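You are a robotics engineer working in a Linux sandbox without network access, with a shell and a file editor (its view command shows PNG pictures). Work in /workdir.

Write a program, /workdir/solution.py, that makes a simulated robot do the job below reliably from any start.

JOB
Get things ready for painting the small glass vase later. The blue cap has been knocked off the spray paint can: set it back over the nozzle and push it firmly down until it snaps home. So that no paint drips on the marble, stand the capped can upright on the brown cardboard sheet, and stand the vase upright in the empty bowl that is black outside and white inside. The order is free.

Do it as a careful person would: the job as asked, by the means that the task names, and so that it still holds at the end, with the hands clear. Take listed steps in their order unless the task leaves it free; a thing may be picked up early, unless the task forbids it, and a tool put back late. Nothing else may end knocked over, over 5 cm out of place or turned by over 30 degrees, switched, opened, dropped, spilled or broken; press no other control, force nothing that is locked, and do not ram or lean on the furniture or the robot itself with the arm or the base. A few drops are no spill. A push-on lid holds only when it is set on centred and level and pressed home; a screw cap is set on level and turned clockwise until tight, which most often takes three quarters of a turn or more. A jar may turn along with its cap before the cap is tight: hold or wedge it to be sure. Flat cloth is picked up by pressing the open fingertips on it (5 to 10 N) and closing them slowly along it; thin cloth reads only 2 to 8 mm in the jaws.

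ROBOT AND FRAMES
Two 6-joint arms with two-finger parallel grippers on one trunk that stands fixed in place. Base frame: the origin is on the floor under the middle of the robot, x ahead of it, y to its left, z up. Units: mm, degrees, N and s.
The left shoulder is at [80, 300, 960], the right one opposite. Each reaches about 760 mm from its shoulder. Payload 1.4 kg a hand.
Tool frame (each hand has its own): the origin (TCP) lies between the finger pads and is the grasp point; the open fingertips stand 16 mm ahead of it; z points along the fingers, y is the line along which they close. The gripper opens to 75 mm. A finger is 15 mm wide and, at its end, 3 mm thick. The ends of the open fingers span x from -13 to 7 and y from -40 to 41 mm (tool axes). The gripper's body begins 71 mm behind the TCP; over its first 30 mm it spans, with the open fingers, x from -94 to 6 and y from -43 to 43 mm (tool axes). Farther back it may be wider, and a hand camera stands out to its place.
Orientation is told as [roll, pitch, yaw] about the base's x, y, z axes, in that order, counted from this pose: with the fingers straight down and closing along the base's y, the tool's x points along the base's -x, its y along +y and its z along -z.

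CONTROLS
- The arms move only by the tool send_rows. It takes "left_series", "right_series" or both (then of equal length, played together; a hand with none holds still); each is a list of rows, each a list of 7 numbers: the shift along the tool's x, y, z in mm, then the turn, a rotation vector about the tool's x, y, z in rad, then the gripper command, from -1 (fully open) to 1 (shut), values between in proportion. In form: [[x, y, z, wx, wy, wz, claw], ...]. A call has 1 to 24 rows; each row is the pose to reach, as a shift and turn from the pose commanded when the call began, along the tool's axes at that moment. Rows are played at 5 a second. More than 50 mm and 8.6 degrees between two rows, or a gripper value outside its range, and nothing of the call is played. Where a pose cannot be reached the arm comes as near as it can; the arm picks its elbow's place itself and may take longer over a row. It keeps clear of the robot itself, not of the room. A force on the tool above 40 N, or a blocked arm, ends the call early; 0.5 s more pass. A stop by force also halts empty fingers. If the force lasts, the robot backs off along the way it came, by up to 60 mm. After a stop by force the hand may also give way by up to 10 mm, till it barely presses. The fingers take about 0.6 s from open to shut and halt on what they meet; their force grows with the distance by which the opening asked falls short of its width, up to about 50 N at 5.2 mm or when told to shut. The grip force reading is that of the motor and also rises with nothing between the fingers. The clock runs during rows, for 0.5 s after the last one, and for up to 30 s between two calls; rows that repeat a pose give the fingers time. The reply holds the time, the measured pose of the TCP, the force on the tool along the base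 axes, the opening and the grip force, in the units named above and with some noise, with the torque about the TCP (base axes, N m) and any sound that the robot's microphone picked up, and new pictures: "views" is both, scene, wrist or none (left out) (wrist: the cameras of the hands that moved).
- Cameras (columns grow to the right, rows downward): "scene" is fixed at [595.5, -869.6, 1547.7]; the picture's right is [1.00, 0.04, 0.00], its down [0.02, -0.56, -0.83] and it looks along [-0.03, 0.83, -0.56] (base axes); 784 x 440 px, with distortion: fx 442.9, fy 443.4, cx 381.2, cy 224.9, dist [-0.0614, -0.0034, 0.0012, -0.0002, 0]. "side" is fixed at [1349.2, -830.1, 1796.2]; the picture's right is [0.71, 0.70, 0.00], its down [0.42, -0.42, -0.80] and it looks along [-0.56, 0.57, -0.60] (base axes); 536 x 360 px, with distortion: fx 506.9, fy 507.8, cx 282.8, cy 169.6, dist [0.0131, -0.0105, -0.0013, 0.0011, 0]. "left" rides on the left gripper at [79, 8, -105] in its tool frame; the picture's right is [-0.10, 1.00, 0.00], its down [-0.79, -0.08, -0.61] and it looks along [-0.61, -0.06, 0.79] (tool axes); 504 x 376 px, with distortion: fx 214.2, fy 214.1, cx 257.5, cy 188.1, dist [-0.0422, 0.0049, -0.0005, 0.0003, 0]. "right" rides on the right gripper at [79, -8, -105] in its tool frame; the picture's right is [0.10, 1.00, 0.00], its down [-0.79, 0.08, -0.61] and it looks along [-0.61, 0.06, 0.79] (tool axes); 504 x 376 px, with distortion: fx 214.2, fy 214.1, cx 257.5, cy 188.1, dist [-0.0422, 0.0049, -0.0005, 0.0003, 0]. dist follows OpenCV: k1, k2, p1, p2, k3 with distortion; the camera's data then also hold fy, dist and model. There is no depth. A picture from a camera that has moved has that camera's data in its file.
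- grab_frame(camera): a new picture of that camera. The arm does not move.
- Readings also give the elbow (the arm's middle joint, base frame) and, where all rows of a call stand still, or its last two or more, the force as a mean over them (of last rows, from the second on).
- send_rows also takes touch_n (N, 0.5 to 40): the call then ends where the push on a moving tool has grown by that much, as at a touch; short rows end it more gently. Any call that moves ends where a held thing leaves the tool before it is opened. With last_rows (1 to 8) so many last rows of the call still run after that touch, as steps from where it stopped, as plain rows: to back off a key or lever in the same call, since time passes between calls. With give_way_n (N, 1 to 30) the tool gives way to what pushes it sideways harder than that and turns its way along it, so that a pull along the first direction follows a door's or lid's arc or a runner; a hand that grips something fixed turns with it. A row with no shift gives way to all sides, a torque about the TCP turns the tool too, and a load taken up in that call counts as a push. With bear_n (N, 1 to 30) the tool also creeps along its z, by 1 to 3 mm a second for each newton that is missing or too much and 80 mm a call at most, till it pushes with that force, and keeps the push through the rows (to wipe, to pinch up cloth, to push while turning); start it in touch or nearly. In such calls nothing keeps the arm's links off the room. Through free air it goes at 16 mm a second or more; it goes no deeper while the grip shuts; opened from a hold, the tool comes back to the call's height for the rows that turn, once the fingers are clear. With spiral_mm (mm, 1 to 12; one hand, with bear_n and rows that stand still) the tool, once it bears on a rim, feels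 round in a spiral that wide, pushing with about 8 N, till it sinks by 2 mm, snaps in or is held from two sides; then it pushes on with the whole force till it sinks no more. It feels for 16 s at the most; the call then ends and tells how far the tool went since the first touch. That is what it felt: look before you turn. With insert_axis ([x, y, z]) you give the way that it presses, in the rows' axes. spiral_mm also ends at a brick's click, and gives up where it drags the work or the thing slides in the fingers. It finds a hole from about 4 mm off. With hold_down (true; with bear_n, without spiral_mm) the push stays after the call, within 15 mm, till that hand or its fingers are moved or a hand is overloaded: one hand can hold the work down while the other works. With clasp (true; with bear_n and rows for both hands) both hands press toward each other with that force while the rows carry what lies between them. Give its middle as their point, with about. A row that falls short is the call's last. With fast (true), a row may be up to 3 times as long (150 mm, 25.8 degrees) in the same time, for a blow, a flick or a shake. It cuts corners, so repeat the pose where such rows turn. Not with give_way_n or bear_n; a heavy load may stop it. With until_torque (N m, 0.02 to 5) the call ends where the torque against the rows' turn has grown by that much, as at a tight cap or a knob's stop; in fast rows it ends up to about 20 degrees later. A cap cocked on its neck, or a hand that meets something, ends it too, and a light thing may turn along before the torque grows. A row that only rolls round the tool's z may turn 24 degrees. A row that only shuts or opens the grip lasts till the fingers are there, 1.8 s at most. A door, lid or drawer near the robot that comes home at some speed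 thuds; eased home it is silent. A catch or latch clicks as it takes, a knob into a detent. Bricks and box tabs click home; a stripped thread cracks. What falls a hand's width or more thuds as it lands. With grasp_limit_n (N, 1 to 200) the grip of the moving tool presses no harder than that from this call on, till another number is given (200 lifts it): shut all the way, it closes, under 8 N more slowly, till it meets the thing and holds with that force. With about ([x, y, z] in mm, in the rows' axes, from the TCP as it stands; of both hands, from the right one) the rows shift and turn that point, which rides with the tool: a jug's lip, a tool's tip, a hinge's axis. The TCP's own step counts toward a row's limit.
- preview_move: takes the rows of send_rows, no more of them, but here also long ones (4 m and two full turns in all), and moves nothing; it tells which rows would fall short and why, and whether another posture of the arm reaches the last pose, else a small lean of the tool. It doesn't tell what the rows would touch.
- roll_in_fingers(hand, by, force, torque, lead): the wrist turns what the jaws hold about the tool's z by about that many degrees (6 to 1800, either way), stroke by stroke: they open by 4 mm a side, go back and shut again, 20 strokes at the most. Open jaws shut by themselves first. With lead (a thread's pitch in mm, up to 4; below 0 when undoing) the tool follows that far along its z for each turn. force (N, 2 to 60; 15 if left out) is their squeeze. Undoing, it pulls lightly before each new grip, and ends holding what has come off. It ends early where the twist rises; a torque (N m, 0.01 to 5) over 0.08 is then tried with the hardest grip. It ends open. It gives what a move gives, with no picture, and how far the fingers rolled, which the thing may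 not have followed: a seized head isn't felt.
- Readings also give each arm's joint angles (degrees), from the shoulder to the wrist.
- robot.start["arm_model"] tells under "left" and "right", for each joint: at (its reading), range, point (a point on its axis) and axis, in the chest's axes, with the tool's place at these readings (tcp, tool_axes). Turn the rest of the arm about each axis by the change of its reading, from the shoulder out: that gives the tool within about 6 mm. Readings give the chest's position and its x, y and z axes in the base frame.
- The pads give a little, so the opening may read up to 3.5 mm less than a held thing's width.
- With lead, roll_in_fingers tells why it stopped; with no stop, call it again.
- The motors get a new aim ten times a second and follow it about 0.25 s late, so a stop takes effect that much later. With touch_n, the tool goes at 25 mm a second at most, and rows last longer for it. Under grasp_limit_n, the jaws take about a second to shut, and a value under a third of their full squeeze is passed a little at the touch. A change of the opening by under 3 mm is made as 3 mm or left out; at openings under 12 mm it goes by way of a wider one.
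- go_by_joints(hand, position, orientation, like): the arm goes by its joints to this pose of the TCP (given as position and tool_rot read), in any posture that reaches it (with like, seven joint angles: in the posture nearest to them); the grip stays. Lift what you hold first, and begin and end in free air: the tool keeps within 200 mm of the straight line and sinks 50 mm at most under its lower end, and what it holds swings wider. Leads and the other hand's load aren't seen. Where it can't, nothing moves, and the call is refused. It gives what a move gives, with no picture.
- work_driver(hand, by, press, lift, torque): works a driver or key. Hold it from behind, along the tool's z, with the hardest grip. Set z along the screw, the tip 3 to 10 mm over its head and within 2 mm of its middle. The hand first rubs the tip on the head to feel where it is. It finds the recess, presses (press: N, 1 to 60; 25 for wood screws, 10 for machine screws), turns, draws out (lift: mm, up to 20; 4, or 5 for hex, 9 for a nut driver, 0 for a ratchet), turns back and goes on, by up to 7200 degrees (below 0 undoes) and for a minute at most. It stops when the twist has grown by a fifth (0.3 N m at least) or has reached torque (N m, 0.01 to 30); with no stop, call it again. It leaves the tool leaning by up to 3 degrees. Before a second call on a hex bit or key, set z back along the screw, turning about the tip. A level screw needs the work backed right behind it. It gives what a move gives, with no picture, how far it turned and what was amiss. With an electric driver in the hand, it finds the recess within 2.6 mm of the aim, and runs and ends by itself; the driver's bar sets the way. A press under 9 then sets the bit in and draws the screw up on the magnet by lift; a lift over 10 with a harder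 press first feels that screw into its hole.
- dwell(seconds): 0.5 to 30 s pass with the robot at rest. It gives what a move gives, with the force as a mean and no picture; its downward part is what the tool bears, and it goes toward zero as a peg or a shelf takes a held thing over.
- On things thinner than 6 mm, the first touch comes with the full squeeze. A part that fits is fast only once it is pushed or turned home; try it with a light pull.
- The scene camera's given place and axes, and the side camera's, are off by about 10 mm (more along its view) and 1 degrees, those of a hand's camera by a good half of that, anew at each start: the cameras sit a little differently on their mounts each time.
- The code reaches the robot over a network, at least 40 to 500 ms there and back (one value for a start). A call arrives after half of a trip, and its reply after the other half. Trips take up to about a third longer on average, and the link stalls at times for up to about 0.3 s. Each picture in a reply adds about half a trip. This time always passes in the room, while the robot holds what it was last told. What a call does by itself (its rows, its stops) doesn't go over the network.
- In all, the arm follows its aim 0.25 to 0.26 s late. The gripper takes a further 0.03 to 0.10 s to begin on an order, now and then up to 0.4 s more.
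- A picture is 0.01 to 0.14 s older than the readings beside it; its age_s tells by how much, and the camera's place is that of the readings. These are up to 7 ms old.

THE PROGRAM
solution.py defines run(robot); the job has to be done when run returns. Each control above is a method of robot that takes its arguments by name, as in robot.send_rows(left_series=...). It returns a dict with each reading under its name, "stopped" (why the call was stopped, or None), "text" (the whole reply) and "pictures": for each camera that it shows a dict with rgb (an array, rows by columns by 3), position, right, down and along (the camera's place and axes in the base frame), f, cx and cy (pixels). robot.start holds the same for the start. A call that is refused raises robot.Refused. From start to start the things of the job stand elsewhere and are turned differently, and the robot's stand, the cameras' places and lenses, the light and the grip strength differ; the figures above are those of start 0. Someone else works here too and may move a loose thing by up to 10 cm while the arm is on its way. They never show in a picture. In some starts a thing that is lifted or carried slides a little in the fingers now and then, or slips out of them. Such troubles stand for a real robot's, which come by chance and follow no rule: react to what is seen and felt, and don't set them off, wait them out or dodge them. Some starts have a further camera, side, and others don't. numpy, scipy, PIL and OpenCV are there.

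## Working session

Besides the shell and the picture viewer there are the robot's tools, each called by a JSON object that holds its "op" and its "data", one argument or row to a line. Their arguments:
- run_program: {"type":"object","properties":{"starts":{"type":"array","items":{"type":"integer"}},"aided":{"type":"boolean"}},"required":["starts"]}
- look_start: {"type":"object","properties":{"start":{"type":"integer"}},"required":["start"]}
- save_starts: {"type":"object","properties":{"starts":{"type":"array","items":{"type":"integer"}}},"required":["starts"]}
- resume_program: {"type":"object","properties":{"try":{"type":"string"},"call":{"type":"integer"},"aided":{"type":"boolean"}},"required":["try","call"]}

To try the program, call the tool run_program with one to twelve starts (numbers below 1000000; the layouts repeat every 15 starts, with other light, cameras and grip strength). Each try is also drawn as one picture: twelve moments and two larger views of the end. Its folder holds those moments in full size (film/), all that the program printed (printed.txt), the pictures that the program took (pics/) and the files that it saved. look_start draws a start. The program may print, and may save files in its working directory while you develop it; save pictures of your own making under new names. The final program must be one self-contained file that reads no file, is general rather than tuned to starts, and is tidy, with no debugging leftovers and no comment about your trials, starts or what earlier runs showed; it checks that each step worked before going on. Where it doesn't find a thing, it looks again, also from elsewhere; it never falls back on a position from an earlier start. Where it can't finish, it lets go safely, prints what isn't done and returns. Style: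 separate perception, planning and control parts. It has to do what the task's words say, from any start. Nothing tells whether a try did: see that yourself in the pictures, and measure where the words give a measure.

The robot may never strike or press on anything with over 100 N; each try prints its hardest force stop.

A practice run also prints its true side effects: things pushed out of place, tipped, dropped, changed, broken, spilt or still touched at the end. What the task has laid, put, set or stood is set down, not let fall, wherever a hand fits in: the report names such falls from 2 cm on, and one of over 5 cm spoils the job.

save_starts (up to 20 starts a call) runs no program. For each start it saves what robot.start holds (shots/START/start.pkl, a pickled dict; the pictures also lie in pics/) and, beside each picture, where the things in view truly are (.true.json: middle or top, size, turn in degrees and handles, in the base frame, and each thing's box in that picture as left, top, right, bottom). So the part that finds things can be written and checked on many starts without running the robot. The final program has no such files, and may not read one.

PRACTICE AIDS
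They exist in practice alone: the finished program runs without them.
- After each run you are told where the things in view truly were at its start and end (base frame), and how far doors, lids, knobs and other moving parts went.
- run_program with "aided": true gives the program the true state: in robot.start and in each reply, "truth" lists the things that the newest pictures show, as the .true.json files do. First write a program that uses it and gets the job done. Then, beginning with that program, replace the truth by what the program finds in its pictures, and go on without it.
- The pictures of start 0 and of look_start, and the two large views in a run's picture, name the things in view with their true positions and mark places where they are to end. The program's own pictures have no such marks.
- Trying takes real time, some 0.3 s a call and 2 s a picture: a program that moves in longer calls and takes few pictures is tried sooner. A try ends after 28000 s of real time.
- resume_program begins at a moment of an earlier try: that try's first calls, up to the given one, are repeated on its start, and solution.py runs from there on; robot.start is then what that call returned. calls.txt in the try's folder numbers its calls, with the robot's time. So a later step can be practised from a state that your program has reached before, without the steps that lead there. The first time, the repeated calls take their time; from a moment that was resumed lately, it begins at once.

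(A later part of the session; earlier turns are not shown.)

```bash
cd /workdir/dev; ls -la; wc -l p[0-9]_*.py; cat p0_head.py
```

```text
total 44344
drwxr-xr-x 5 agent agent     4096 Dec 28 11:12 .
drwxr-xr-x 7 agent agent     4096 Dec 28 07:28 ..
-rw-r--r-- 1 agent agent      561 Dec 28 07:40 V.pkl
drwxr-xr-x 2 agent agent     4096 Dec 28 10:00 __pycache__
-rw-r--r-- 1 agent agent  2154996 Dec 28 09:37 a1.png
-rw-r--r-- 1 agent agent      470 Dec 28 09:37 a1.py
-rw-r--r-- 1 agent agent      552 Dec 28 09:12 a2.py
-rw-r--r-- 1 agent agent      763 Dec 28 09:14 a3.py
-rw-r--r-- 1 agent agent      904 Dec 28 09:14 a4.py
-rw-r--r-- 1 agent agent      820 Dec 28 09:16 a5.py
-rw-r--r-- 1 agent agent     1257 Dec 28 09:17 a6.py
-rw-r--r-- 1 agent agent      825 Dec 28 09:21 a7.py
-rw-r--r-- 1 agent agent       43 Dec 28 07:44 build.sh
drwxr-xr-x 2 agent agent     4096 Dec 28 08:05 cache
-rw-r--r-- 1 agent agent      633 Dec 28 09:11 calls.py
-rw-r--r-- 1 agent agent     1089 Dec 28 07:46 dbg.py
-rw-r--r-- 1 agent agent     1816 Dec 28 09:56 f1.py
-rw-r--r-- 1 agent agent     1172 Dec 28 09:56 f2.py
-rw-r--r-- 1 agent agent      804 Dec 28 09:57 f3.py
-rw-r--r-- 1 agent agent     2149 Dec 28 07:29 kin.py
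-rw-r--r-- 1 agent agent      675 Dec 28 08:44 layouts.pkl
-rw-r--r-- 1 agent agent    70993 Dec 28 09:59 main.py
drwxr-xr-x 2 agent agent     4096 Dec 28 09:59 old1
-rw-r--r-- 1 agent agent     6167 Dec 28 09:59 p0_head.py
-rw-r--r-- 1 agent agent    21525 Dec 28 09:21 p1_see.py
-rw-r--r-- 1 agent agent     3002 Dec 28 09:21 p2_cal.py
-rw-r--r-- 1 agent agent     5773 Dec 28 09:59 p2_scene.py
-rw-r--r-- 1 agent agent    10953 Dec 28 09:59 p3_plan.py
-rw-r--r-- 1 agent agent     6806 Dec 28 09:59 p4_ctl.py
-rw-r--r-- 1 agent agent    16767 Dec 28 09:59 p5_job.py
-rw-r--r-- 1 agent agent     2120 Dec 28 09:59 pl.py
-rw-r--r-- 1 agent agent      840 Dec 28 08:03 plot.py
-rw-r--r-- 1 agent agent    46206 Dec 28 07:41 poses.pkl
-rw-r--r-- 1 agent agent      782 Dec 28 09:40 r1.py
-rw-r--r-- 1 agent agent     4682 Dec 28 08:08 rec.py
-rw-r--r-- 1 agent agent     2234 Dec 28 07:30 rig.py
-rw-r--r-- 1 agent agent      825 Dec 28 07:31 sheet.py
-rw-r--r-- 1 agent agent      734 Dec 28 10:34 sum.py
-rw-r--r-- 1 agent agent      853 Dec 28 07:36 t1.py
-rw-r--r-- 1 agent agent     1373 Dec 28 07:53 t10.py
-rw-r--r-- 1 agent agent      996 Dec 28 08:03 t11.py
-rw-r--r-- 1 agent agent      967 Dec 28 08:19 t12.py
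-rw-r--r-- 1 agent agent     1414 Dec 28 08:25 t13.py
-rw-r--r-- 1 agent agent      336 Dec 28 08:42 t14.py
-rw-r--r-- 1 agent agent     1005 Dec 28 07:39 t2.py
-rw-r--r-- 1 agent agent     4275 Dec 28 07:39 t3.py
-rw-r--r-- 1 agent agent     3288 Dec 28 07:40 t4.py
-rw-r--r-- 1 agent agent     1074 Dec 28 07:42 t5.py
-rw-r--r-- 1 agent agent      989 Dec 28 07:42 t6.py
-rw-r--r-- 1 agent agent     1270 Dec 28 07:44 t7.py
-rw-r--r-- 1 agent agent      832 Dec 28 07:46 t8.py
-rw-r--r-- 1 agent agent      774 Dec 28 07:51 t9.py
-rwxr-xr-x 1 agent agent      191 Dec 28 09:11 tr.sh
-rw-r--r-- 1 agent agent     4759 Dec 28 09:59 trace.py
-rw-r--r-- 1 agent agent     1072 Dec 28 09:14 tv.py
-rw-r--r-- 1 agent agent 42792175 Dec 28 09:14 vaseviews.pkl
-rw-r--r-- 1 agent agent     8060 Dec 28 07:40 vis.py
-rw-r--r-- 1 agent agent     1154 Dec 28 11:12 wk.py
-rw-r--r-- 1 agent agent     2005 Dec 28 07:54 x1.py
-rw-r--r-- 1 agent agent     1278 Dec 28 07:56 x2.py
-rw-r--r-- 1 agent agent     1859 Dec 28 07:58 x3.py
-rw-r--r-- 1 agent agent     2811 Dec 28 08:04 x4.py
-rw-r--r-- 1 agent agent     1145 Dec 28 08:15 x5.py
-rw-r--r-- 1 agent agent     1325 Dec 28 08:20 x6.py
-rw-r--r-- 1 agent agent     1682 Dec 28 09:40 x7.py
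-rw-r--r-- 1 agent agent     1470 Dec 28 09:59 x8.py
-rw-r--r-- 1 agent agent      844 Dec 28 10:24 x9.py
  169 p0_head.py
  428 p1_see.py
   62 p2_cal.py
  114 p2_scene.py
  221 p3_plan.py
  147 p4_ctl.py
  406 p5_job.py
 1547 total
"""Cap the spray can, stand it on the cardboard sheet and stand the glass vase in the bowl.

The parts, in order: geometry, perception, planning, control and the job itself.
Units are mm, degrees, N and s; places are in the robot's base frame.
"""
from collections import namedtuple
from functools import cached_property

import cv2
import numpy as np
from scipy.ndimage import gaussian_filter1d
from scipy.optimize import least_squares
from scipy.spatial.transform import Rotation

# ======================================================================================
# Geometry
# ======================================================================================

HANDS = ("left", "right")
UP = np.array([0.0, 0.0, 1.0])
FINGERS_DOWN = np.diag([-1.0, 1.0, -1.0])
MIRROR = np.diag([1.0, -1.0, 1.0])

Pose = namedtuple("Pose", "p R")


def unit(v):
    return v / (np.linalg.norm(v, axis=-1, keepdims=True) + 1e-12)


def turn(rotation_vector):
    return Rotation.from_rotvec(rotation_vector).as_matrix()


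def turn_of(matrix):
    return Rotation.from_matrix(matrix).as_rotvec()


def euler(axes, angles):
    return Rotation.from_euler(axes, angles, degrees=True).as_matrix()


def heading(azimuth):
    return np.array([np.cos(np.radians(azimuth)), np.sin(np.radians(azimuth)), 0.0])


def tool_axes(azimuth, pitch):
    """Level jaws, the fingers raised from straight down by `pitch` towards `azimuth`."""
    return euler("ZY", [azimuth, -pitch]) @ FINGERS_DOWN


def righting(axis):
    """The smallest turn that makes `axis` point up."""
    w = np.cross(axis, UP)
    return turn(unit(w) * np.arctan2(np.linalg.norm(w), axis[2]))


def lean(pose):
    return np.degrees(np.arccos(np.clip(pose.R[2, 2], -1, 1)))


def gap(a, b):
    """Distance as seen from above."""
    return np.hypot(a[0] - b[0], a[1] - b[1])


def compose(outer, inner):
    return Pose(outer.p + outer.R @ inner.p, outer.R @ inner.R)


def relative(frame, pose):
    return Pose((pose.p - frame.p) @ frame.R, frame.R.T @ pose.R)


def between(a, b, share):
    return Pose(a.p + share * (b.p - a.p), turn(share * turn_of(b.R @ a.R.T)) @ a.R)


def shifted(pose, by):
    return Pose(pose.p + by, pose.R)


def angle_between(a, b):
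    return np.degrees(np.linalg.norm(turn_of(a.R.T @ b.R)))


def standing(x, y, z):
    return Pose(np.array([x, y, z], float), np.eye(3))


def upright(pose, height):
    """The upright pose that shares the point at `height` on its z axis with `pose`."""
    return standing(*(pose.p + height * (pose.R[:, 2] - UP)))


def azimuth_of(direction):
    return np.degrees(np.arctan2(direction[1], direction[0]))


def box(*spans):
    """A grid of points; each span is (first, last, count)."""
    return np.stack(np.meshgrid(*(np.linspace(*span) for span in spans)), -1).reshape(-1, 3)


class Linkage:
    """One arm's kinematics; the left arm is the mirror image of the right."""

    BASE = np.array([60.0, -300.0, 960.0])
    SHOULDER, UPPER_ARM, FOREARM, WRIST, FOREARM_BEND = 20.0, 264.0, 252.3, 74.0, 13.76
    TCP = np.array([43.9, 0.0, 166.2])
    LOW = np.array([-90.0, -55.0, 30.0, -88.0, 2.0, -118.0])  # the elbow stays well bent
    HIGH = np.array([90.0, 118.0, 160.0, 88.0, 178.0, 118.0])
    ELBOW_RESERVE = np.array([0, 0, 10, 0, 0, 0])
    STIFFNESS = np.array([80.0, 80.0, 80.0, 10.0, 10.0, 10.0])  # N m per rad

    def __init__(self, hand):
        self.flip = MIRROR if hand == "left" else np.eye(3)
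        self.base = self.flip @ self.BASE

    def forward(self, q):
        upper, fore = np.radians([q[1], q[1] + q[2] - self.FOREARM_BEND])
        reach = self.SHOULDER + self.UPPER_ARM * np.sin(upper) + self.FOREARM * np.sin(fore)
        rise = self.UPPER_ARM * np.cos(upper) + self.FOREARM * np.cos(fore)
        wrist = euler("ZY", [q[0], q[1] + q[2] + q[3] - 180])
        R = wrist @ euler("XZ", [90 - q[4], -q[5]]) @ FINGERS_DOWN
        p = self.BASE + reach * heading(q[0]) + rise * UP - self.WRIST * wrist[:, 2] + R @ self.TCP
        return Pose(self.flip @ p, self.flip @ R @ self.flip)

    def inverse(self, pose):
        """Joint angles for a pose; beyond the arm's length those of the stretched arm."""
        R = self.flip @ pose.R @ self.flip
        centre = self.flip @ pose.p - R @ self.TCP - self.BASE
        yaw = np.degrees(np.arctan2(centre[1], centre[0]))
        in_plane = euler("z", -yaw) @ R @ FINGERS_DOWN
        pitch, swing, roll = Rotation.from_matrix(in_plane).as_euler("YXZ", degrees=True)
        x = np.hypot(*centre[:2]) - self.SHOULDER + self.WRIST * np.sin(np.radians(pitch))
        z = centre[2] + self.WRIST * np.cos(np.radians(pitch))
        a, b = self.UPPER_ARM, self.FOREARM
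        bend = np.arccos(np.clip((x * x + z * z - a * a - b * b) / (2 * a * b), -1, 1))
        shoulder = np.degrees(np.arctan2(x, z) - np.arctan2(b * np.sin(bend), a + b * np.cos(bend)))
        elbow = np.degrees(bend) + self.FOREARM_BEND
        return np.array([yaw, shoulder, elbow, pitch + 180 - shoulder - elbow, 90 - swing, -roll])

    def slack(self, q):
        """Degrees left to the nearest end of a joint's range; negative beyond it."""
        return min((q - self.LOW).min(), (self.HIGH - q).min())

    def limited(self, q):
        """The nearest angles that the joints can take."""
        return np.clip(q, self.LOW + 0.7 - self.ELBOW_RESERVE, self.HIGH - 0.7)

    def give(self, q, point, force):
        """Degrees by which the soft joints yield to `force` on `point` (tool frame)."""
        places = [pose.p + pose.R @ point for pose in map(self.forward, q + 0.01 * np.eye(7, 6))]
        levers = (np.array(places[:6]) - places[6]) / np.radians(0.01) / 1000
        return np.degrees(levers @ force / self.STIFFNESS)

    def true_pose(self, read, error):
        """Where the tool is, given its reading and the arm's error (6 joint offsets, 3 shifts)."""
        return shifted(self.forward(self.inverse(read) + error[:6]), error[6:])

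    def joints_for(self, pose, error):
        """What the joints read when the tool truly is at `pose`."""
        return self.inverse(shifted(pose, -error[6:])) - error[:6]


LINKAGE = {hand: Linkage(hand) for hand in HANDS}
```

```bash
cd /workdir/dev; cat p1_see.py
```

```text
# ======================================================================================
# Perception: pictures, shapes, and fitting the one to the other
# ======================================================================================

BLUE, BRIGHT, DARK, BROWN, ANY = range(5)  # what lies on the inner side of an edge
COLOUR_MIX = np.array([[-3, 0, 3], [1, 1, 1], [-1, -1, -1], [2.5, 2, -3], [0, 0, 0]]) / 3


def sample(image, uv):
    """Interpolated values of an image at an array of pixel positions."""
    flat = uv.reshape(-1, 2).astype(np.float32)
    padded = np.concatenate([flat, np.zeros((-len(flat) % 1024 + 1024, 2), np.float32)])
    values = cv2.remap(image, padded.reshape(-1, 1024, 2), None, cv2.INTER_LINEAR,
                       borderMode=cv2.BORDER_REPLICATE)
    return values.reshape(len(padded), -1)[:len(flat)].reshape(uv.shape[:-1] + image.shape[2:])


class View:
    """A picture with its lens and the pose of its camera (axes: right, down, along)."""

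    def __init__(self, camera, picture, read=None):
        self.camera = camera
        self.rgb = np.asarray(picture["rgb"], np.float32)
        self.size = np.array(self.rgb.shape[1::-1])
        self.focal = np.array([picture["f"], picture.get("fy", picture["f"])])
        self.centre = np.array([picture["cx"], picture["cy"]])
        self.lens = np.array(picture.get("dist", np.zeros(5)), float)
        axes = np.array([picture["right"], picture["down"], picture["along"]], float).T
        self.stated = Pose(np.array(picture["position"], float), turn(turn_of(axes)))
        self.pose = self.stated
        self.read = read  # a hand camera's tool pose, as the arm read it
        self.gripper = None  # inverse depth of the hand's own gripper in its picture

    def project(self, points, pose=None):
        eye, axes = pose or self.pose
        local = (points - eye) @ axes
        depth = np.maximum(local[..., 2], 1e-3)
        x, y = np.clip(local[..., 0] / depth, -2, 2), np.clip(local[..., 1] / depth, -2, 2)
        k1, k2, p1, p2, k3 = self.lens
        r2 = x * x + y * y
        radial = 1 + r2 * (k1 + r2 * (k2 + r2 * k3))
        bent = [x * radial + 2 * p1 * x * y + p2 * (r2 + 2 * x * x),
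                y * radial + 2 * p2 * x * y + p1 * (r2 + 2 * y * y)]
        return np.stack(bent, -1) * self.focal + self.centre

    def shows(self, points, uv):
        """Which points are inside the picture and not behind the hand's own gripper."""
        inside = ((uv > 3) & (uv < self.size - 4)).all(-1)
        if self.gripper is None:
            return inside
        return inside & ((points - self.pose.p) @ self.pose.R[:, 2] * sample(self.gripper, uv) < 1)

    def pixels_per_mm(self, point):
        return self.focal[0] / max((point - self.pose.p) @ self.pose.R[:, 2], 80.0)

    @cached_property
    def colours(self):
        """For each colour an image that steps by about 1 at its edges, and where it shows."""
        r, g, b = np.moveaxis(cv2.GaussianBlur(self.rgb, (0, 0), 0.8), -1, 0)
        cool = (b - r) / (b + r + 20)
        pale = np.minimum(np.minimum(r, g), b)
        brown = (np.clip((-cool - 0.03) / 0.08, 0, 1) * np.clip((cool + 0.36) / 0.06, 0, 1)
                 * np.clip((g - 65) / 25, 0, 1) * (g > 0.7 * r))
        return {BLUE: (cool / 0.2, cool > 0.13),
                BRIGHT: (np.log(pale + 15) / 0.6, (pale > 70) & (abs(cool) < 0.16)),
                BROWN: (brown, brown > 0.5)}

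    def grain(self, blur):
        """The direction of lines at each pixel, as cosine and sine of twice their normal's angle."""
        smooth = cv2.GaussianBlur(self.rgb, (0, 0), 0.6)
        gx, gy = (cv2.Scharr(smooth, -1, *order) / 32 for order in ((1, 0), (0, 1)))
        xx, yy, xy = (cv2.GaussianBlur(v.mean(-1), (0, 0), 0.7) for v in (gx * gx, gy * gy, gx * gy))
        direction = np.stack([xx - yy, 2 * xy], -1) / (xx + yy + 6)[..., None]
        return cv2.GaussianBlur(direction, (0, 0), blur)


class Lathe:
    """The edges that a round thing shows: side outlines, and circles about its z axis."""

    SIDE, CORNER, PAINT, RIM = range(4)

    def __init__(self, spacing):
        self.spacing, self.rows = spacing, []

    def side(self, z0, r0, z1, r1, colour):
        slope = np.arctan2(r0 - r1, z1 - z0)
        count = max(1, round(np.hypot(z1 - z0, r1 - r0) / self.spacing))
        for t in (np.arange(count) + 0.5) / count:
            for sign in (-1, 1):
                self.rows.append((self.SIDE, z0 + t * (z1 - z0), r0 + t * (r1 - r0), sign,
                                  slope, slope, slope, colour))
        return self

    def circle(self, kind, z, r, outward, colour, below=0.0, above=0.0):
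        """`outward`, `below` and `above`: slopes of the edge's outer side and of the walls there."""
        count = round(2 * np.pi * r / self.spacing)
        for angle in (np.arange(count) + 0.5) / count * 2 * np.pi:
            self.rows.append((kind, z, r, angle, below, above, outward, colour))
        return self

    def body(self, profile, colour, foot=True, top=True):
        """The outline of a profile of (height, radius) pairs, with or without its two ends."""
        z, r = np.array(profile, float).T
        slopes = np.arctan2(-np.diff(r), np.diff(z))
        slopes = np.r_[-np.pi / 2 if foot else slopes[0], slopes, np.pi / 2 if top else slopes[-1]]
        for i, (below, above) in enumerate(zip(slopes, slopes[1:])):
            if above > below:
                self.circle(self.CORNER, z[i], r[i], (below + above) / 2, colour, below, above)
            if i:
                self.side(z[i - 1], r[i - 1], z[i], r[i], colour)
        return self

    def band(self, z0, z1, r, colour):
        self.circle(self.PAINT, z0, r, -np.pi / 2, colour).circle(self.PAINT, z1, r, np.pi / 2, colour)
        return self.side(z0 + 1, r, z1 - 1, r, colour)

    @cached_property
    def columns(self):
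        return np.array(self.rows).T

    @cached_property
    def colour(self):
        return self.columns[7].astype(int)

    def outline(self, eye):
        """Points, tangents, outward directions and visibility of the edges, for one or many eyes."""
        kind, z, r, angle, below, above, outward, _ = self.columns
        distance, height = np.hypot(eye[..., :1], eye[..., 1:2]) + 1e-6, eye[..., 2:] - z
        is_side = kind == self.SIDE
        grazing = (r - np.tan(below * is_side) * height) / distance
        angle = np.where(is_side, angle * np.arccos(np.clip(grazing, -1, 1)), angle)
        across, length = distance * np.cos(angle) - r, np.hypot(distance, height)
        lower, upper = ((np.cos(s) * across + np.sin(s) * height) / length for s in (below, above))
        seen = np.select([is_side, kind == self.CORNER, kind == self.PAINT],
                         [abs(grazing) < 1, lower * upper < 0, lower > 0.12], True)
        angle = angle + np.arctan2(eye[..., 1:2], eye[..., :1])
        radial = np.stack([np.cos(angle), np.sin(angle), np.zeros_like(angle)], -1)
        upward = UP * np.cos(below)[:, None] - radial * np.sin(below)[:, None]
        return (radial * r[:, None] + UP * z[:, None],
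                np.where(is_side[:, None], upward, np.cross(UP, radial)),
                radial * np.cos(outward)[:, None] + UP * np.sin(outward)[:, None], seen)


class Pinched:
    """The edges of a shape that is pressed narrower along its y axis."""

    def __init__(self, shape, share):
        self.shape, self.scale, self.colour = shape, np.array([1, share, 1]), shape.colour

    def outline(self, eye):
        points, tangents, outward, seen = self.shape.outline(eye / self.scale)
        return points * self.scale, tangents * self.scale, outward / self.scale, seen


class Wire:
    """The edges of a thing whose outline is a fixed set of lines, with its outside to their right."""

    def __init__(self, lines, eye, colour, spacing):
        points, tangents = [], []
        for line in map(np.array, lines):
            for a, b in zip(line, line[1:]):
                count = max(1, int(np.linalg.norm(b - a) / spacing))
                points += [a + (b - a) * (k + 0.5) / count for k in range(count)]
                tangents += [b - a] * count
        self.points, self.tangents = np.array(points), np.array(tangents)
        self.outward = np.cross(self.points - eye, self.tangents)
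        self.colour = np.full(len(points), colour)

    def outline(self, eye):
        return self.points, self.tangents, self.outward, np.ones(len(self.points), bool)


Thing = namedtuple("Thing", "name radius height colour anchors coarse fine")

CAN_RADIUS, CAN_BANDS = 32.87, ((7.9, 25.0), (128.5, 148.1))
CAP_SEAT = 155.5  # height of the cap's edge on the can
BOWL_FLOOR = 8.0
CAP_PROFILE = ((0, 33.75), (42.5, 32.55), (46.2, 30.4))
VASE_PROFILE = ((0, 21), (10, 31.5), (33, 34.7), (58, 26), (78, 13.9), (105, 14.8), (116, 18.9))
BOWL_RIM = (68.0, 73.9)
SHEET_SIZE = np.array([360.0, 300.0, 3.5])
COUNTER_HEIGHT = 910.0


def can_edges(spacing, label=False):
    shape = Lathe(spacing)
    for band in CAN_BANDS:
        shape.band(*band, CAN_RADIUS, BLUE)
    if label:
        shape.side(CAN_BANDS[0][1] + 3, CAN_RADIUS, CAN_BANDS[1][0] - 3, CAN_RADIUS, ANY)
    return shape


def capped_edges(spacing, label=False):
    profile = np.array(CAP_PROFILE) + (CAP_SEAT, 0)
    shape = can_edges(spacing, label).circle(Lathe.PAINT, *profile[0], -np.pi / 2, BLUE)
    return shape.body(profile, BLUE, foot=False)


def vase_edges(spacing, foot=True):
    shape = Lathe(spacing).body(VASE_PROFILE[0 if foot else 2:], ANY, foot, top=False)
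    return shape.circle(Lathe.RIM, *VASE_PROFILE[-1], 0, ANY)


def sheet_edges(spacing):
    corners = np.array([(1, 1), (-1, 1), (-1, -1), (1, -1), (1, 1)]) * SHEET_SIZE[:2] / 2
    return Wire([np.c_[corners, np.full(5, SHEET_SIZE[2])]], 1e4 * UP, BROWN, spacing)


def finger_lines(hand, opening):
    """The outline of the fingers and of the slide in front of them, in the tool frame."""
    finger = [(-37.3, 1.2, -22.8), (-5.5, -0.2, 13), (7.3, 0.5, 15.2), (7.3, 2.9, 12.1), (7.3, 7.2, -13.3)]
    shift = np.array([0, opening / 2, 0])
    plain = (np.array(finger + [(7.3, 24.9, -55.3), (7.3, 25.1, -63), (-18.5, 25.1, -63)]) + shift) @ MIRROR
    sliding = np.array(finger + [(6.9, 23.2, -51.1), (5.2, 24.5, -71)])[::-1] + shift
    slide = np.array([(7.4, -3, -65.1), (7.4, -25, -65.1)]) + shift
    lines = [plain, sliding, slide]
    return lines if hand == "left" else [line[::-1] @ MIRROR for line in lines]


CAN = Thing("can", 33, 192, BLUE, (16, 138), can_edges(8), can_edges(2, label=True))
CAP = Thing("cap", 34, 46, BLUE, (23,), *(Lathe(s).body(CAP_PROFILE, BLUE) for s in (7, 2)))
CAPPED = Thing("capped can", 34, 201.7, BLUE, (16, 138, 180), capped_edges(8), capped_edges(2, label=True))
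BOWL = Thing("bowl", 75, 68, BRIGHT, (68,),
             *(Lathe(s).circle(Lathe.RIM, *BOWL_RIM, 0, BRIGHT) for s in (12, 4)))
VASE = Thing("vase", 35, 116, ANY, (), vase_edges(6), vase_edges(3))
SHEET = Thing("sheet", 180, 4, BROWN, (), sheet_edges(25), sheet_edges(8))

Fit = namedtuple("Fit", "pose support points pixels normals weights")


def edge_normals(view, points, tangents, outward):
    """Unit normals, in the picture, of edges given in space; they point away from the thing."""
    normal = np.cross(points - view.pose.p, tangents)
    normal = normal * np.sign((normal * outward).sum(-1, keepdims=True))
    return unit(normal @ view.pose.R[:, :2])


def nearest_edges(view, uv, normals, colour, scatter):
    """How far along each normal the likeliest edge lies, and how strong it is."""
    span = 2.5 * scatter + 2
    steps = np.arange(-span, span + 0.01, 0.5)
    line, sideways = uv[:, None] + steps[:, None] * normals[:, None], normals[:, None, ::-1] * [1, -1]
    profile = sum(sample(view.rgb, line + k * sideways) for k in (-0.7, 0, 0.7)) / 3
    drop = -2 * gaussian_filter1d(profile, 1.4, axis=1, order=1, mode="nearest")
    drop = np.where((colour == ANY)[:, None], np.sqrt((drop ** 2).mean(-1)),
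                    (drop * COLOUR_MIX[colour][:, None]).sum(-1))
    before, here, after = drop[:, :-2], drop[:, 1:-1], drop[:, 2:]
    merit = here * ((here > before) & (here >= after) & (here > 0))
    merit *= np.exp(-0.5 * (steps[1:-1] / (1.5 * scatter)) ** 2)
    pick = np.arange(len(uv)), merit.argmax(1)
    bend = np.minimum(before[pick] - 2 * here[pick] + after[pick], -1e-6)
    offset = steps[1:-1][pick[1]] + np.clip(0.25 * (before[pick] - after[pick]) / bend, -0.5, 0.5)
    return offset, np.where(merit[pick] > 0, here[pick], 0)


def fit_pose(view, shape, guess, shift, tilt, pivot=np.zeros(3), scatters=(3, 2, 1.5, 1, 0.7, 0.7),
             start=None):
    """Move a shape till its edges lie on the picture's.

    `shift` (mm) and `tilt` (degrees, about `pivot`) tell how well `guess` is known. The support of
    the result is the share of the edges in view that were found.
    """
    prior = np.diag(np.r_[np.broadcast_to(shift, 3), np.radians(np.broadcast_to(tilt, 3))] ** -2.0)
    p, R = start or guess
    for scatter in scatters:
        local, tangents, outward, seen = shape.outline((view.pose.p - p) @ R)
        points = local @ R.T + p
        uv = view.project(points)
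        shown = seen & view.shows(points, uv)
        if shown.sum() < max(10, 0.3 * seen.sum()):
            return None
        points, uv = points[shown], uv[shown]
        normals = edge_normals(view, points, tangents[shown] @ R.T, outward[shown] @ R.T)
        offset, strength = nearest_edges(view, uv, normals, shape.colour[shown], scatter)
        centre = p + R @ pivot
        by_shift = np.stack([((view.project(points + 0.1 * e) - uv) * normals).sum(-1) / 0.1
                             for e in np.eye(3)], -1)
        jacobian = np.c_[by_shift, np.cross(points - centre, by_shift)]
        strayed = np.r_[centre - guess.p - guess.R @ pivot, turn_of(R @ guess.R.T)]
        miss = offset
        for _ in range(3):
            weights = strength ** 2 / (strength ** 2 + 36) / (1 + (miss / scatter) ** 2) ** 2
            weighted = jacobian.T * weights / max(scatter, 1) ** 2
            step = np.linalg.solve(weighted @ jacobian + prior, weighted @ offset - prior @ strayed)
            miss = offset - jacobian @ step
        R = turn(step[3:]) @ R
        p = centre + step[:3] - R @ pivot
    found = (abs(miss) < 1) & (strength > 4)
    return Fit(Pose(p, R), found.mean(), local[shown][found],
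               (uv + offset[:, None] * normals)[found], normals[found], weights[found])


def outline_scores(view, shape, places, step, axes=np.eye(3)):
    """How well the picture shows a shape's outline at each place: about 0 for not, up to 1."""
    colour = shape.colour[0]
    blur = max(0.5, 0.5 * step * view.pixels_per_mm(places.mean(0)))
    image = view.grain(blur) if colour == ANY else view.colours[colour][0]
    scores = []
    for chunk in np.array_split(places, 1 + len(places) // 1500):
        local, tangents, outward, seen = shape.outline((view.pose.p - chunk) @ axes)
        points = local @ axes.T + chunk[:, None]
        uv = view.project(points)
        normals = edge_normals(view, points, tangents @ axes.T, outward @ axes.T)
        if colour == ANY:
            nx, ny = np.moveaxis(normals, -1, 0)
            match = (sample(image, uv) * np.stack([nx * nx - ny * ny, 2 * nx * ny], -1)).sum(-1)
        else:
            across = (1.2 + blur) * normals
            match = np.clip(sample(image, uv - across) - sample(image, uv + across), -1, 1)
        shown = seen & view.shows(points, uv)
        scores.append((match * shown).sum(-1) / np.maximum(shown.sum(-1), 0.7 * seen.sum(-1) + 1))
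    return np.concatenate(scores)


def lattice(low, high, step, heights):
    """Places `step` apart between two corners (x, y), at each of the heights."""
    xs, ys = (np.arange(a, b + step / 2, step) for a, b in zip(low, high))
    return np.stack(np.meshgrid(xs, ys, heights, indexing="ij"), -1).reshape(-1, 3)


def peaks(places, scores, count, apart):
    """Indices of the best places, no two of them closer than `apart`."""
    scores, best = scores.copy(), []
    while len(best) < count and scores.max() > 0:
        best.append(scores.argmax())
        scores[np.linalg.norm(places - places[best[-1]], axis=1) < apart] = 0
    return best


def find_coloured(view, thing, low, high, level, doubt):
    """The best fit of an upright can, cap or bowl in an area, or None.

    `doubt` is how many degrees the camera's pose may be off.
    """
    middle = np.r_[(np.array(low) + high) / 2, level]
    slack = np.radians(doubt) * np.linalg.norm(middle - view.pose.p)
    heights = level + np.linspace(-1, 1, 1 + 2 * int(slack / 12 + 0.3))[::-1] * slack * (slack > 8.4)
    step = np.clip(2.5 / view.pixels_per_mm(middle), 4, 7)
    places = lattice(low, high, step, heights)
    mask = view.colours[thing.colour][1].astype(np.float32)
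    front = unit((view.pose.p - places) * [1, 1, 0]) * thing.radius * (thing is not BOWL)
    places = places[np.any([sample(mask, view.project(places + front + z * UP)) > 0.5
                            for z in thing.anchors], axis=0)]
    if not len(places):
        return None
    scores = outline_scores(view, thing.coarse, places, step)
    fits = [fit_pose(view, thing.fine, standing(*places[i]), (15, 15, 2 + slack / 2), 0.3 + doubt / 2,
                     pivot=UP * thing.height / 2)
            for i in peaks(places, scores, 4, 15) if scores[i] > 0.4]
    best = max(filter(None, fits), key=lambda fit: fit.support, default=None)
    return best if best and best.support > 0.55 else None


def find_glass(views, shape, low, high, level, others):
    """The free place in an area where the views together best show the vase, and its mean score."""
    def total(places, step):
        return sum(outline_scores(view, shape, places, step) for view in views) / len(views)

    places = lattice(low, high, 5, [level])
    for thing, place in others.items():
        places = places[gap(places.T, place) > thing.radius + 20]
    best = peaks(places, total(places, 5), 3, 25) or [0]
    near = np.concatenate([lattice(places[i, :2] - 7, places[i, :2] + 7, 1, [level]) for i in best])
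    scores = total(near, 1)
    return near[scores.argmax()], scores.max()


def match_glass(view, expected, doubts, pivot=0, tilts=(0,)):
    """The likeliest pose of the vase near an expected one, and its score.

    `doubts` (mm) are along the line of sight, across it and upward. It may also have swung by one
    of the `tilts`, to or from the camera, about the point at height `pivot`.
    """
    ahead = unit((expected.p - view.pose.p) * [1, 1, 0])
    aside = np.cross(UP, ahead)
    shares = box((-1.6, 1.6, 13), (-1.6, 1.6, 1 + 2 * round(1.6 * doubts[1])), (-1.6, 1.6, 9))
    options = []
    for tilt in tilts:
        axes = turn(np.radians(tilt) * aside) @ expected.R
        places = expected.p + pivot * (expected.R - axes)[:, 2] + shares * doubts @ np.array([ahead, aside, UP])
        scores = outline_scores(view, VASE.fine, places, 1, axes)
        odds = scores - 0.03 * ((shares ** 2).sum(-1) + (tilt / 6) ** 2)
        best = odds.argmax()
        options.append((odds[best], Pose(places[best], axes), scores[best]))
    return max(options, key=lambda option: option[0])[1:]


def find_sheet(views, low, high, level):
    """The cardboard's pose, with its x axis along the long side, or None."""
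    places = lattice(low, high, 10, [level])
    inner = lattice((-100, -100), (100, 100), 50, [0])
    share = [sample(view.colours[BROWN][0], view.project(places[:, None] + inner)).mean(-1)
             for view in views]
    places = places[np.max(share, axis=0) > 0.7]
    if not len(places):
        return None
    turns = [euler("z", angle) for angle in range(0, 180, 4)]
    scores = np.array([sum(outline_scores(view, SHEET.coarse, places, 10, axes) for view in views)
                       for axes in turns])
    which, where = np.unravel_index(scores.argmax(), scores.shape)
    guess = Pose(places[where], turns[which])
    fits = [fit_pose(view, SHEET.fine, guess, (10, 10, 2), (0.4, 0.4, 3)) for view in views]
    best = max(filter(None, fits), key=lambda fit: len(fit.points), default=None)
    return best.pose if best and best.support > 0.4 else None


def find_mount(view, hand, opening):
    """A hand camera's true pose in the tool frame, from the fingers in its picture, or None."""
    stated = view.pose = relative(view.read, view.stated)
    fingers = Wire(finger_lines(hand, opening), stated.p, DARK, 2.5)
    fits = [fit_pose(view, fingers, standing(0, 0, 0), 10, 0.6, stated.p, (12, 8, 6, 4, 3, 2, 1.5, 1, 1),
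                     start=standing(*(depth * stated.R[:, 2]))) for depth in (-12, 0, 12)]
    best = max(filter(None, fits), key=lambda fit: fit.support, default=None)
    return relative(best.pose, stated) if best and best.support > 0.75 else None


def gripper_mask(view, hand, mount, opening):
    """For each pixel of a hand's picture, the inverse of the depth beyond which its gripper hides things."""
    mask = np.zeros(view.rgb.shape[:2], np.float32)
    body = np.array([(7, -45, -65), (7, 45, -65), (7, 45, -100), (-90, 45, -100), (-90, -45, -100),
                     (7, -45, -100)], float)
    for part, depth in zip(finger_lines(hand, opening)[:2] + [body], (150, 150, 70)):
        corners = np.round(view.project(part, mount)).astype(np.int32)
        cv2.fillConvexPoly(mask, cv2.convexHull(corners), 1 / depth)
    return cv2.dilate(mask, np.ones((5, 5), np.uint8))
```

```bash
cd /workdir/dev; cat p2_cal.py p2_scene.py
```

```text
# ======================================================================================
# Perception: the scene as a whole
# ======================================================================================

Sighting = namedtuple("Sighting", "view thing fit")
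Calibration = namedtuple("Calibration", "errors level places")

LANDMARKS = (CAN, CAP, BOWL)
ARM_DOUBT = np.array([0.6, 0.6, 0.6, 2.5, 2.5, 2.5, 12, 5, 4])  # joints (degrees), base (mm)
FIXED_DOUBT = np.array([10, 10, 10, 1, 1, 1.0])  # a fixed camera's place (mm) and axes (degrees)


def camera_pose(view, errors, mounts):
    """The true pose of the camera that took a view, given the errors of arms and fixed cameras."""
    error = errors[view.camera]
    if view.camera in HANDS:
        return compose(LINKAGE[view.camera].true_pose(view.read, error), mounts[view.camera])
    return Pose(view.stated.p + error[:3], turn(np.radians(error[3:])) @ view.stated.R)


def agreeing(sightings):
    """Of the sightings of one thing, the best supported group that puts it in about one place."""
    groups = [[b for b in sightings if gap(a.fit.pose.p, b.fit.pose.p) < 70] for a in sightings]
    return max(groups, key=lambda group: sum(s.fit.support ** 3 for s in group), default=[])


def calibrate(sightings, cameras, mounts):
    """Find the errors of arms and cameras that make all views agree on where the landmarks stand."""
    doubts = [ARM_DOUBT if camera in HANDS else FIXED_DOUBT for camera in cameras]
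    cuts = np.cumsum([len(d) for d in doubts] + [1])
    groups = {thing: agreeing([s for s in sightings if s.thing is thing]) for thing in LANDMARKS}
    things = [thing for thing in groups if groups[thing]]
    kept = [s for thing in things for s in groups[thing]]
    first = np.r_[np.zeros(cuts[-2]), COUNTER_HEIGHT,
                  np.ravel([np.median([s.fit.pose.p[:2] for s in groups[t]], axis=0) for t in things])]
    doubt = np.concatenate(doubts + [[5], np.full(2 * len(things), 300)])

    def unpack(x):
        *errors, (level,), places = np.split(x, cuts)
        return Calibration(dict(zip(cameras, errors)), level,
                           {t: np.r_[xy, level] for t, xy in zip(things, places.reshape(-1, 2))})

    def misses(x):
        errors, _, places = unpack(x)
        poses = {id(s.view): s.view for s in kept}
        poses = {key: camera_pose(view, errors, mounts) for key, view in poses.items()}
        return [((view.project(fit.points + places[thing], poses[id(view)]) - fit.pixels)
                 * fit.normals).sum(-1) for view, thing, fit in kept]

    def residuals(x):
        return np.concatenate([m * 7 / np.sqrt(len(m)) for m in misses(x)] + [(x - first) / doubt])

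    x = first
    while kept:
        x = least_squares(residuals, x, loss="soft_l1", x_scale=doubt.clip(0, 10), ftol=1e-4).x
        spread = [np.sqrt((m ** 2).mean()) for m in misses(x)]
        if max(spread) < 1.2:
            break
        del kept[int(np.argmax(spread))]
    return unpack(x), kept


class Scene:
    """What is known of the room: the errors of arms and cameras, and where the things stand."""

    AREA = (330, -600), (880, 450)

    def __init__(self, link):
        self.link = link
        self.fixed = [camera for camera in link.readings["pictures"] if camera not in HANDS]
        self.errors = {camera: np.zeros(9 if camera in HANDS else 6) for camera in (*HANDS, *self.fixed)}
        self.mounts, self.poses, self.level = {}, {}, COUNTER_HEIGHT
        self.vacated = []  # places from which things have been lifted

    def view(self, camera):
        view = self.link.view(camera)
        view.pose = camera_pose(view, self.errors, self.mounts)
        if camera in HANDS:
            view.gripper = gripper_mask(view, camera, self.mounts[camera], self.link.opening(camera))
        return view

    def learn_mount(self, hand):
        """Find how a hand's camera sits; tells whether the fingers showed well enough."""
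        view = self.link.view(hand)
        mount = find_mount(view, hand, self.link.opening(hand))
        self.mounts[hand] = mount or relative(view.read, view.stated)
        return mount is not None

    def calibrate(self, views):
        sightings = [Sighting(view, thing, fit) for view in views for thing in LANDMARKS
                     if (fit := find_coloured(view, thing, *self.AREA, COUNTER_HEIGHT,
                                              5 if view.camera in HANDS else 1.5))]
        (errors, self.level, places), _ = calibrate(sightings, list(self.errors), self.mounts)
        self.errors.update(errors)
        self.poses = {thing: standing(*place) for thing, place in places.items()}
        for view in views:
            view.pose = camera_pose(view, self.errors, self.mounts)

    def search(self, thing, views):
        """Look for a thing all over the counter; tells whether it was found."""
        if thing is SHEET:
            pose = find_sheet(views, *self.AREA, self.level)
        elif thing is VASE:
            place, score = find_glass(views, VASE.coarse, *self.AREA, self.level, self.others(VASE))
            pose = standing(*place) if score > 0.25 else None
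        else:
            group = agreeing([Sighting(view, thing, fit) for view in views
                              if (fit := find_coloured(view, thing, *self.AREA, self.level, 1))])
            pose = standing(*np.median([s.fit.pose.p for s in group], axis=0)) if group else None
        self.poses.pop(thing, None)
        if pose:
            self.poses[thing] = pose
        return pose is not None

    def sight(self, thing, view, within=130):
        """Where one picture shows a thing, near its last place, or None."""
        last = self.poses[thing]
        area = last.p[:2] - within, last.p[:2] + within, last.p[2]
        if thing is SHEET:
            return find_sheet([view], *area)
        if thing is VASE:
            pose, score = match_glass(view, last, (10, 10, 4))
            rival, better = find_glass([view], VASE.fine, *area, self.others(VASE))
            return pose if score > 0.3 and (better < score + 0.07 or gap(rival, pose.p) < 15) else None
        fit = find_coloured(view, thing, *area, 0.7)
        return fit and upright(fit.pose, thing.height / 2)

    def spot(self, thing, view, within=130):
        """Find a thing again near its last place; gives how far it has moved, or None."""
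        last, pose = self.poses[thing], self.sight(thing, view, within)
        self.poses[thing] = pose or last
        return pose and gap(pose.p, last.p)

    def others(self, *things):
        """The things that stand up from the counter, apart from the named ones."""
        return {thing: pose.p for thing, pose in self.poses.items() if thing not in (SHEET, *things)}

    def in_hand(self, thing, view, expected, height):
        """The pose of a held thing, or None if the picture tells no better than the expected one."""
        if thing is VASE:
            pose, score = match_glass(view, expected, (3, 1, 6), height, range(-16, 17, 4))
            slid = abs(pose.p[2] - expected.p[2]) > 5 or angle_between(pose, expected) > 7
            return pose if score > 0.35 and slid else None
        shapes = [thing.fine]
        if thing is CAP:
            shapes.append(Pinched(CAP.fine, (self.link.opening(view.camera) + 0.8) / (2 * CAP.radius - 2)))
        fits = [fit_pose(view, shape, expected, 8, 5, height * UP, (5, 4, 3, 2, 1.5, 1, 0.7, 0.7),
                         start=shifted(expected, -slid * UP)) for shape in shapes for slid in (0, 8, 16)]
        best = max(filter(None, fits), key=lambda fit: fit.support, default=None)
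        return best.pose if best and best.support > 0.5 else None

    def cap_on_can(self, view):
        """Whether the picture shows the cap sitting about level and centred on the can."""
        if self.spot(CAN, view, 40) is None:
            return False
        seat = shifted(self.poses[CAN], CAP_SEAT * UP)
        fit = fit_pose(view, CAP.fine, seat, 5, 5, 23 * UP, (5, 4, 3, 2, 1.5, 1, 0.7, 0.7))
        return bool(fit and fit.support > 0.6 and np.linalg.norm(fit.pose.p - seat.p) < 8 and lean(fit.pose) < 10)

    def join_cap(self):
        self.poses.pop(CAP)
        self.poses[CAPPED] = self.poses.pop(CAN)

    def part_cap(self):
        self.poses[CAN] = self.poses.pop(CAPPED)
        self.poses[CAP] = shifted(self.poses[CAN], CAP_SEAT * UP)

    def vase_in_bowl(self, views):
        """Whether the views show the vase standing upright in the bowl."""
        floor = self.poses[BOWL].p + BOWL_FLOOR * UP
        place, score = find_glass(views, vase_edges(3, foot=False), floor[:2] - 20, floor[:2] + 20, floor[2], {})
        if score > 0.25:
            self.poses[VASE] = standing(*place)
        return score > 0.25
```

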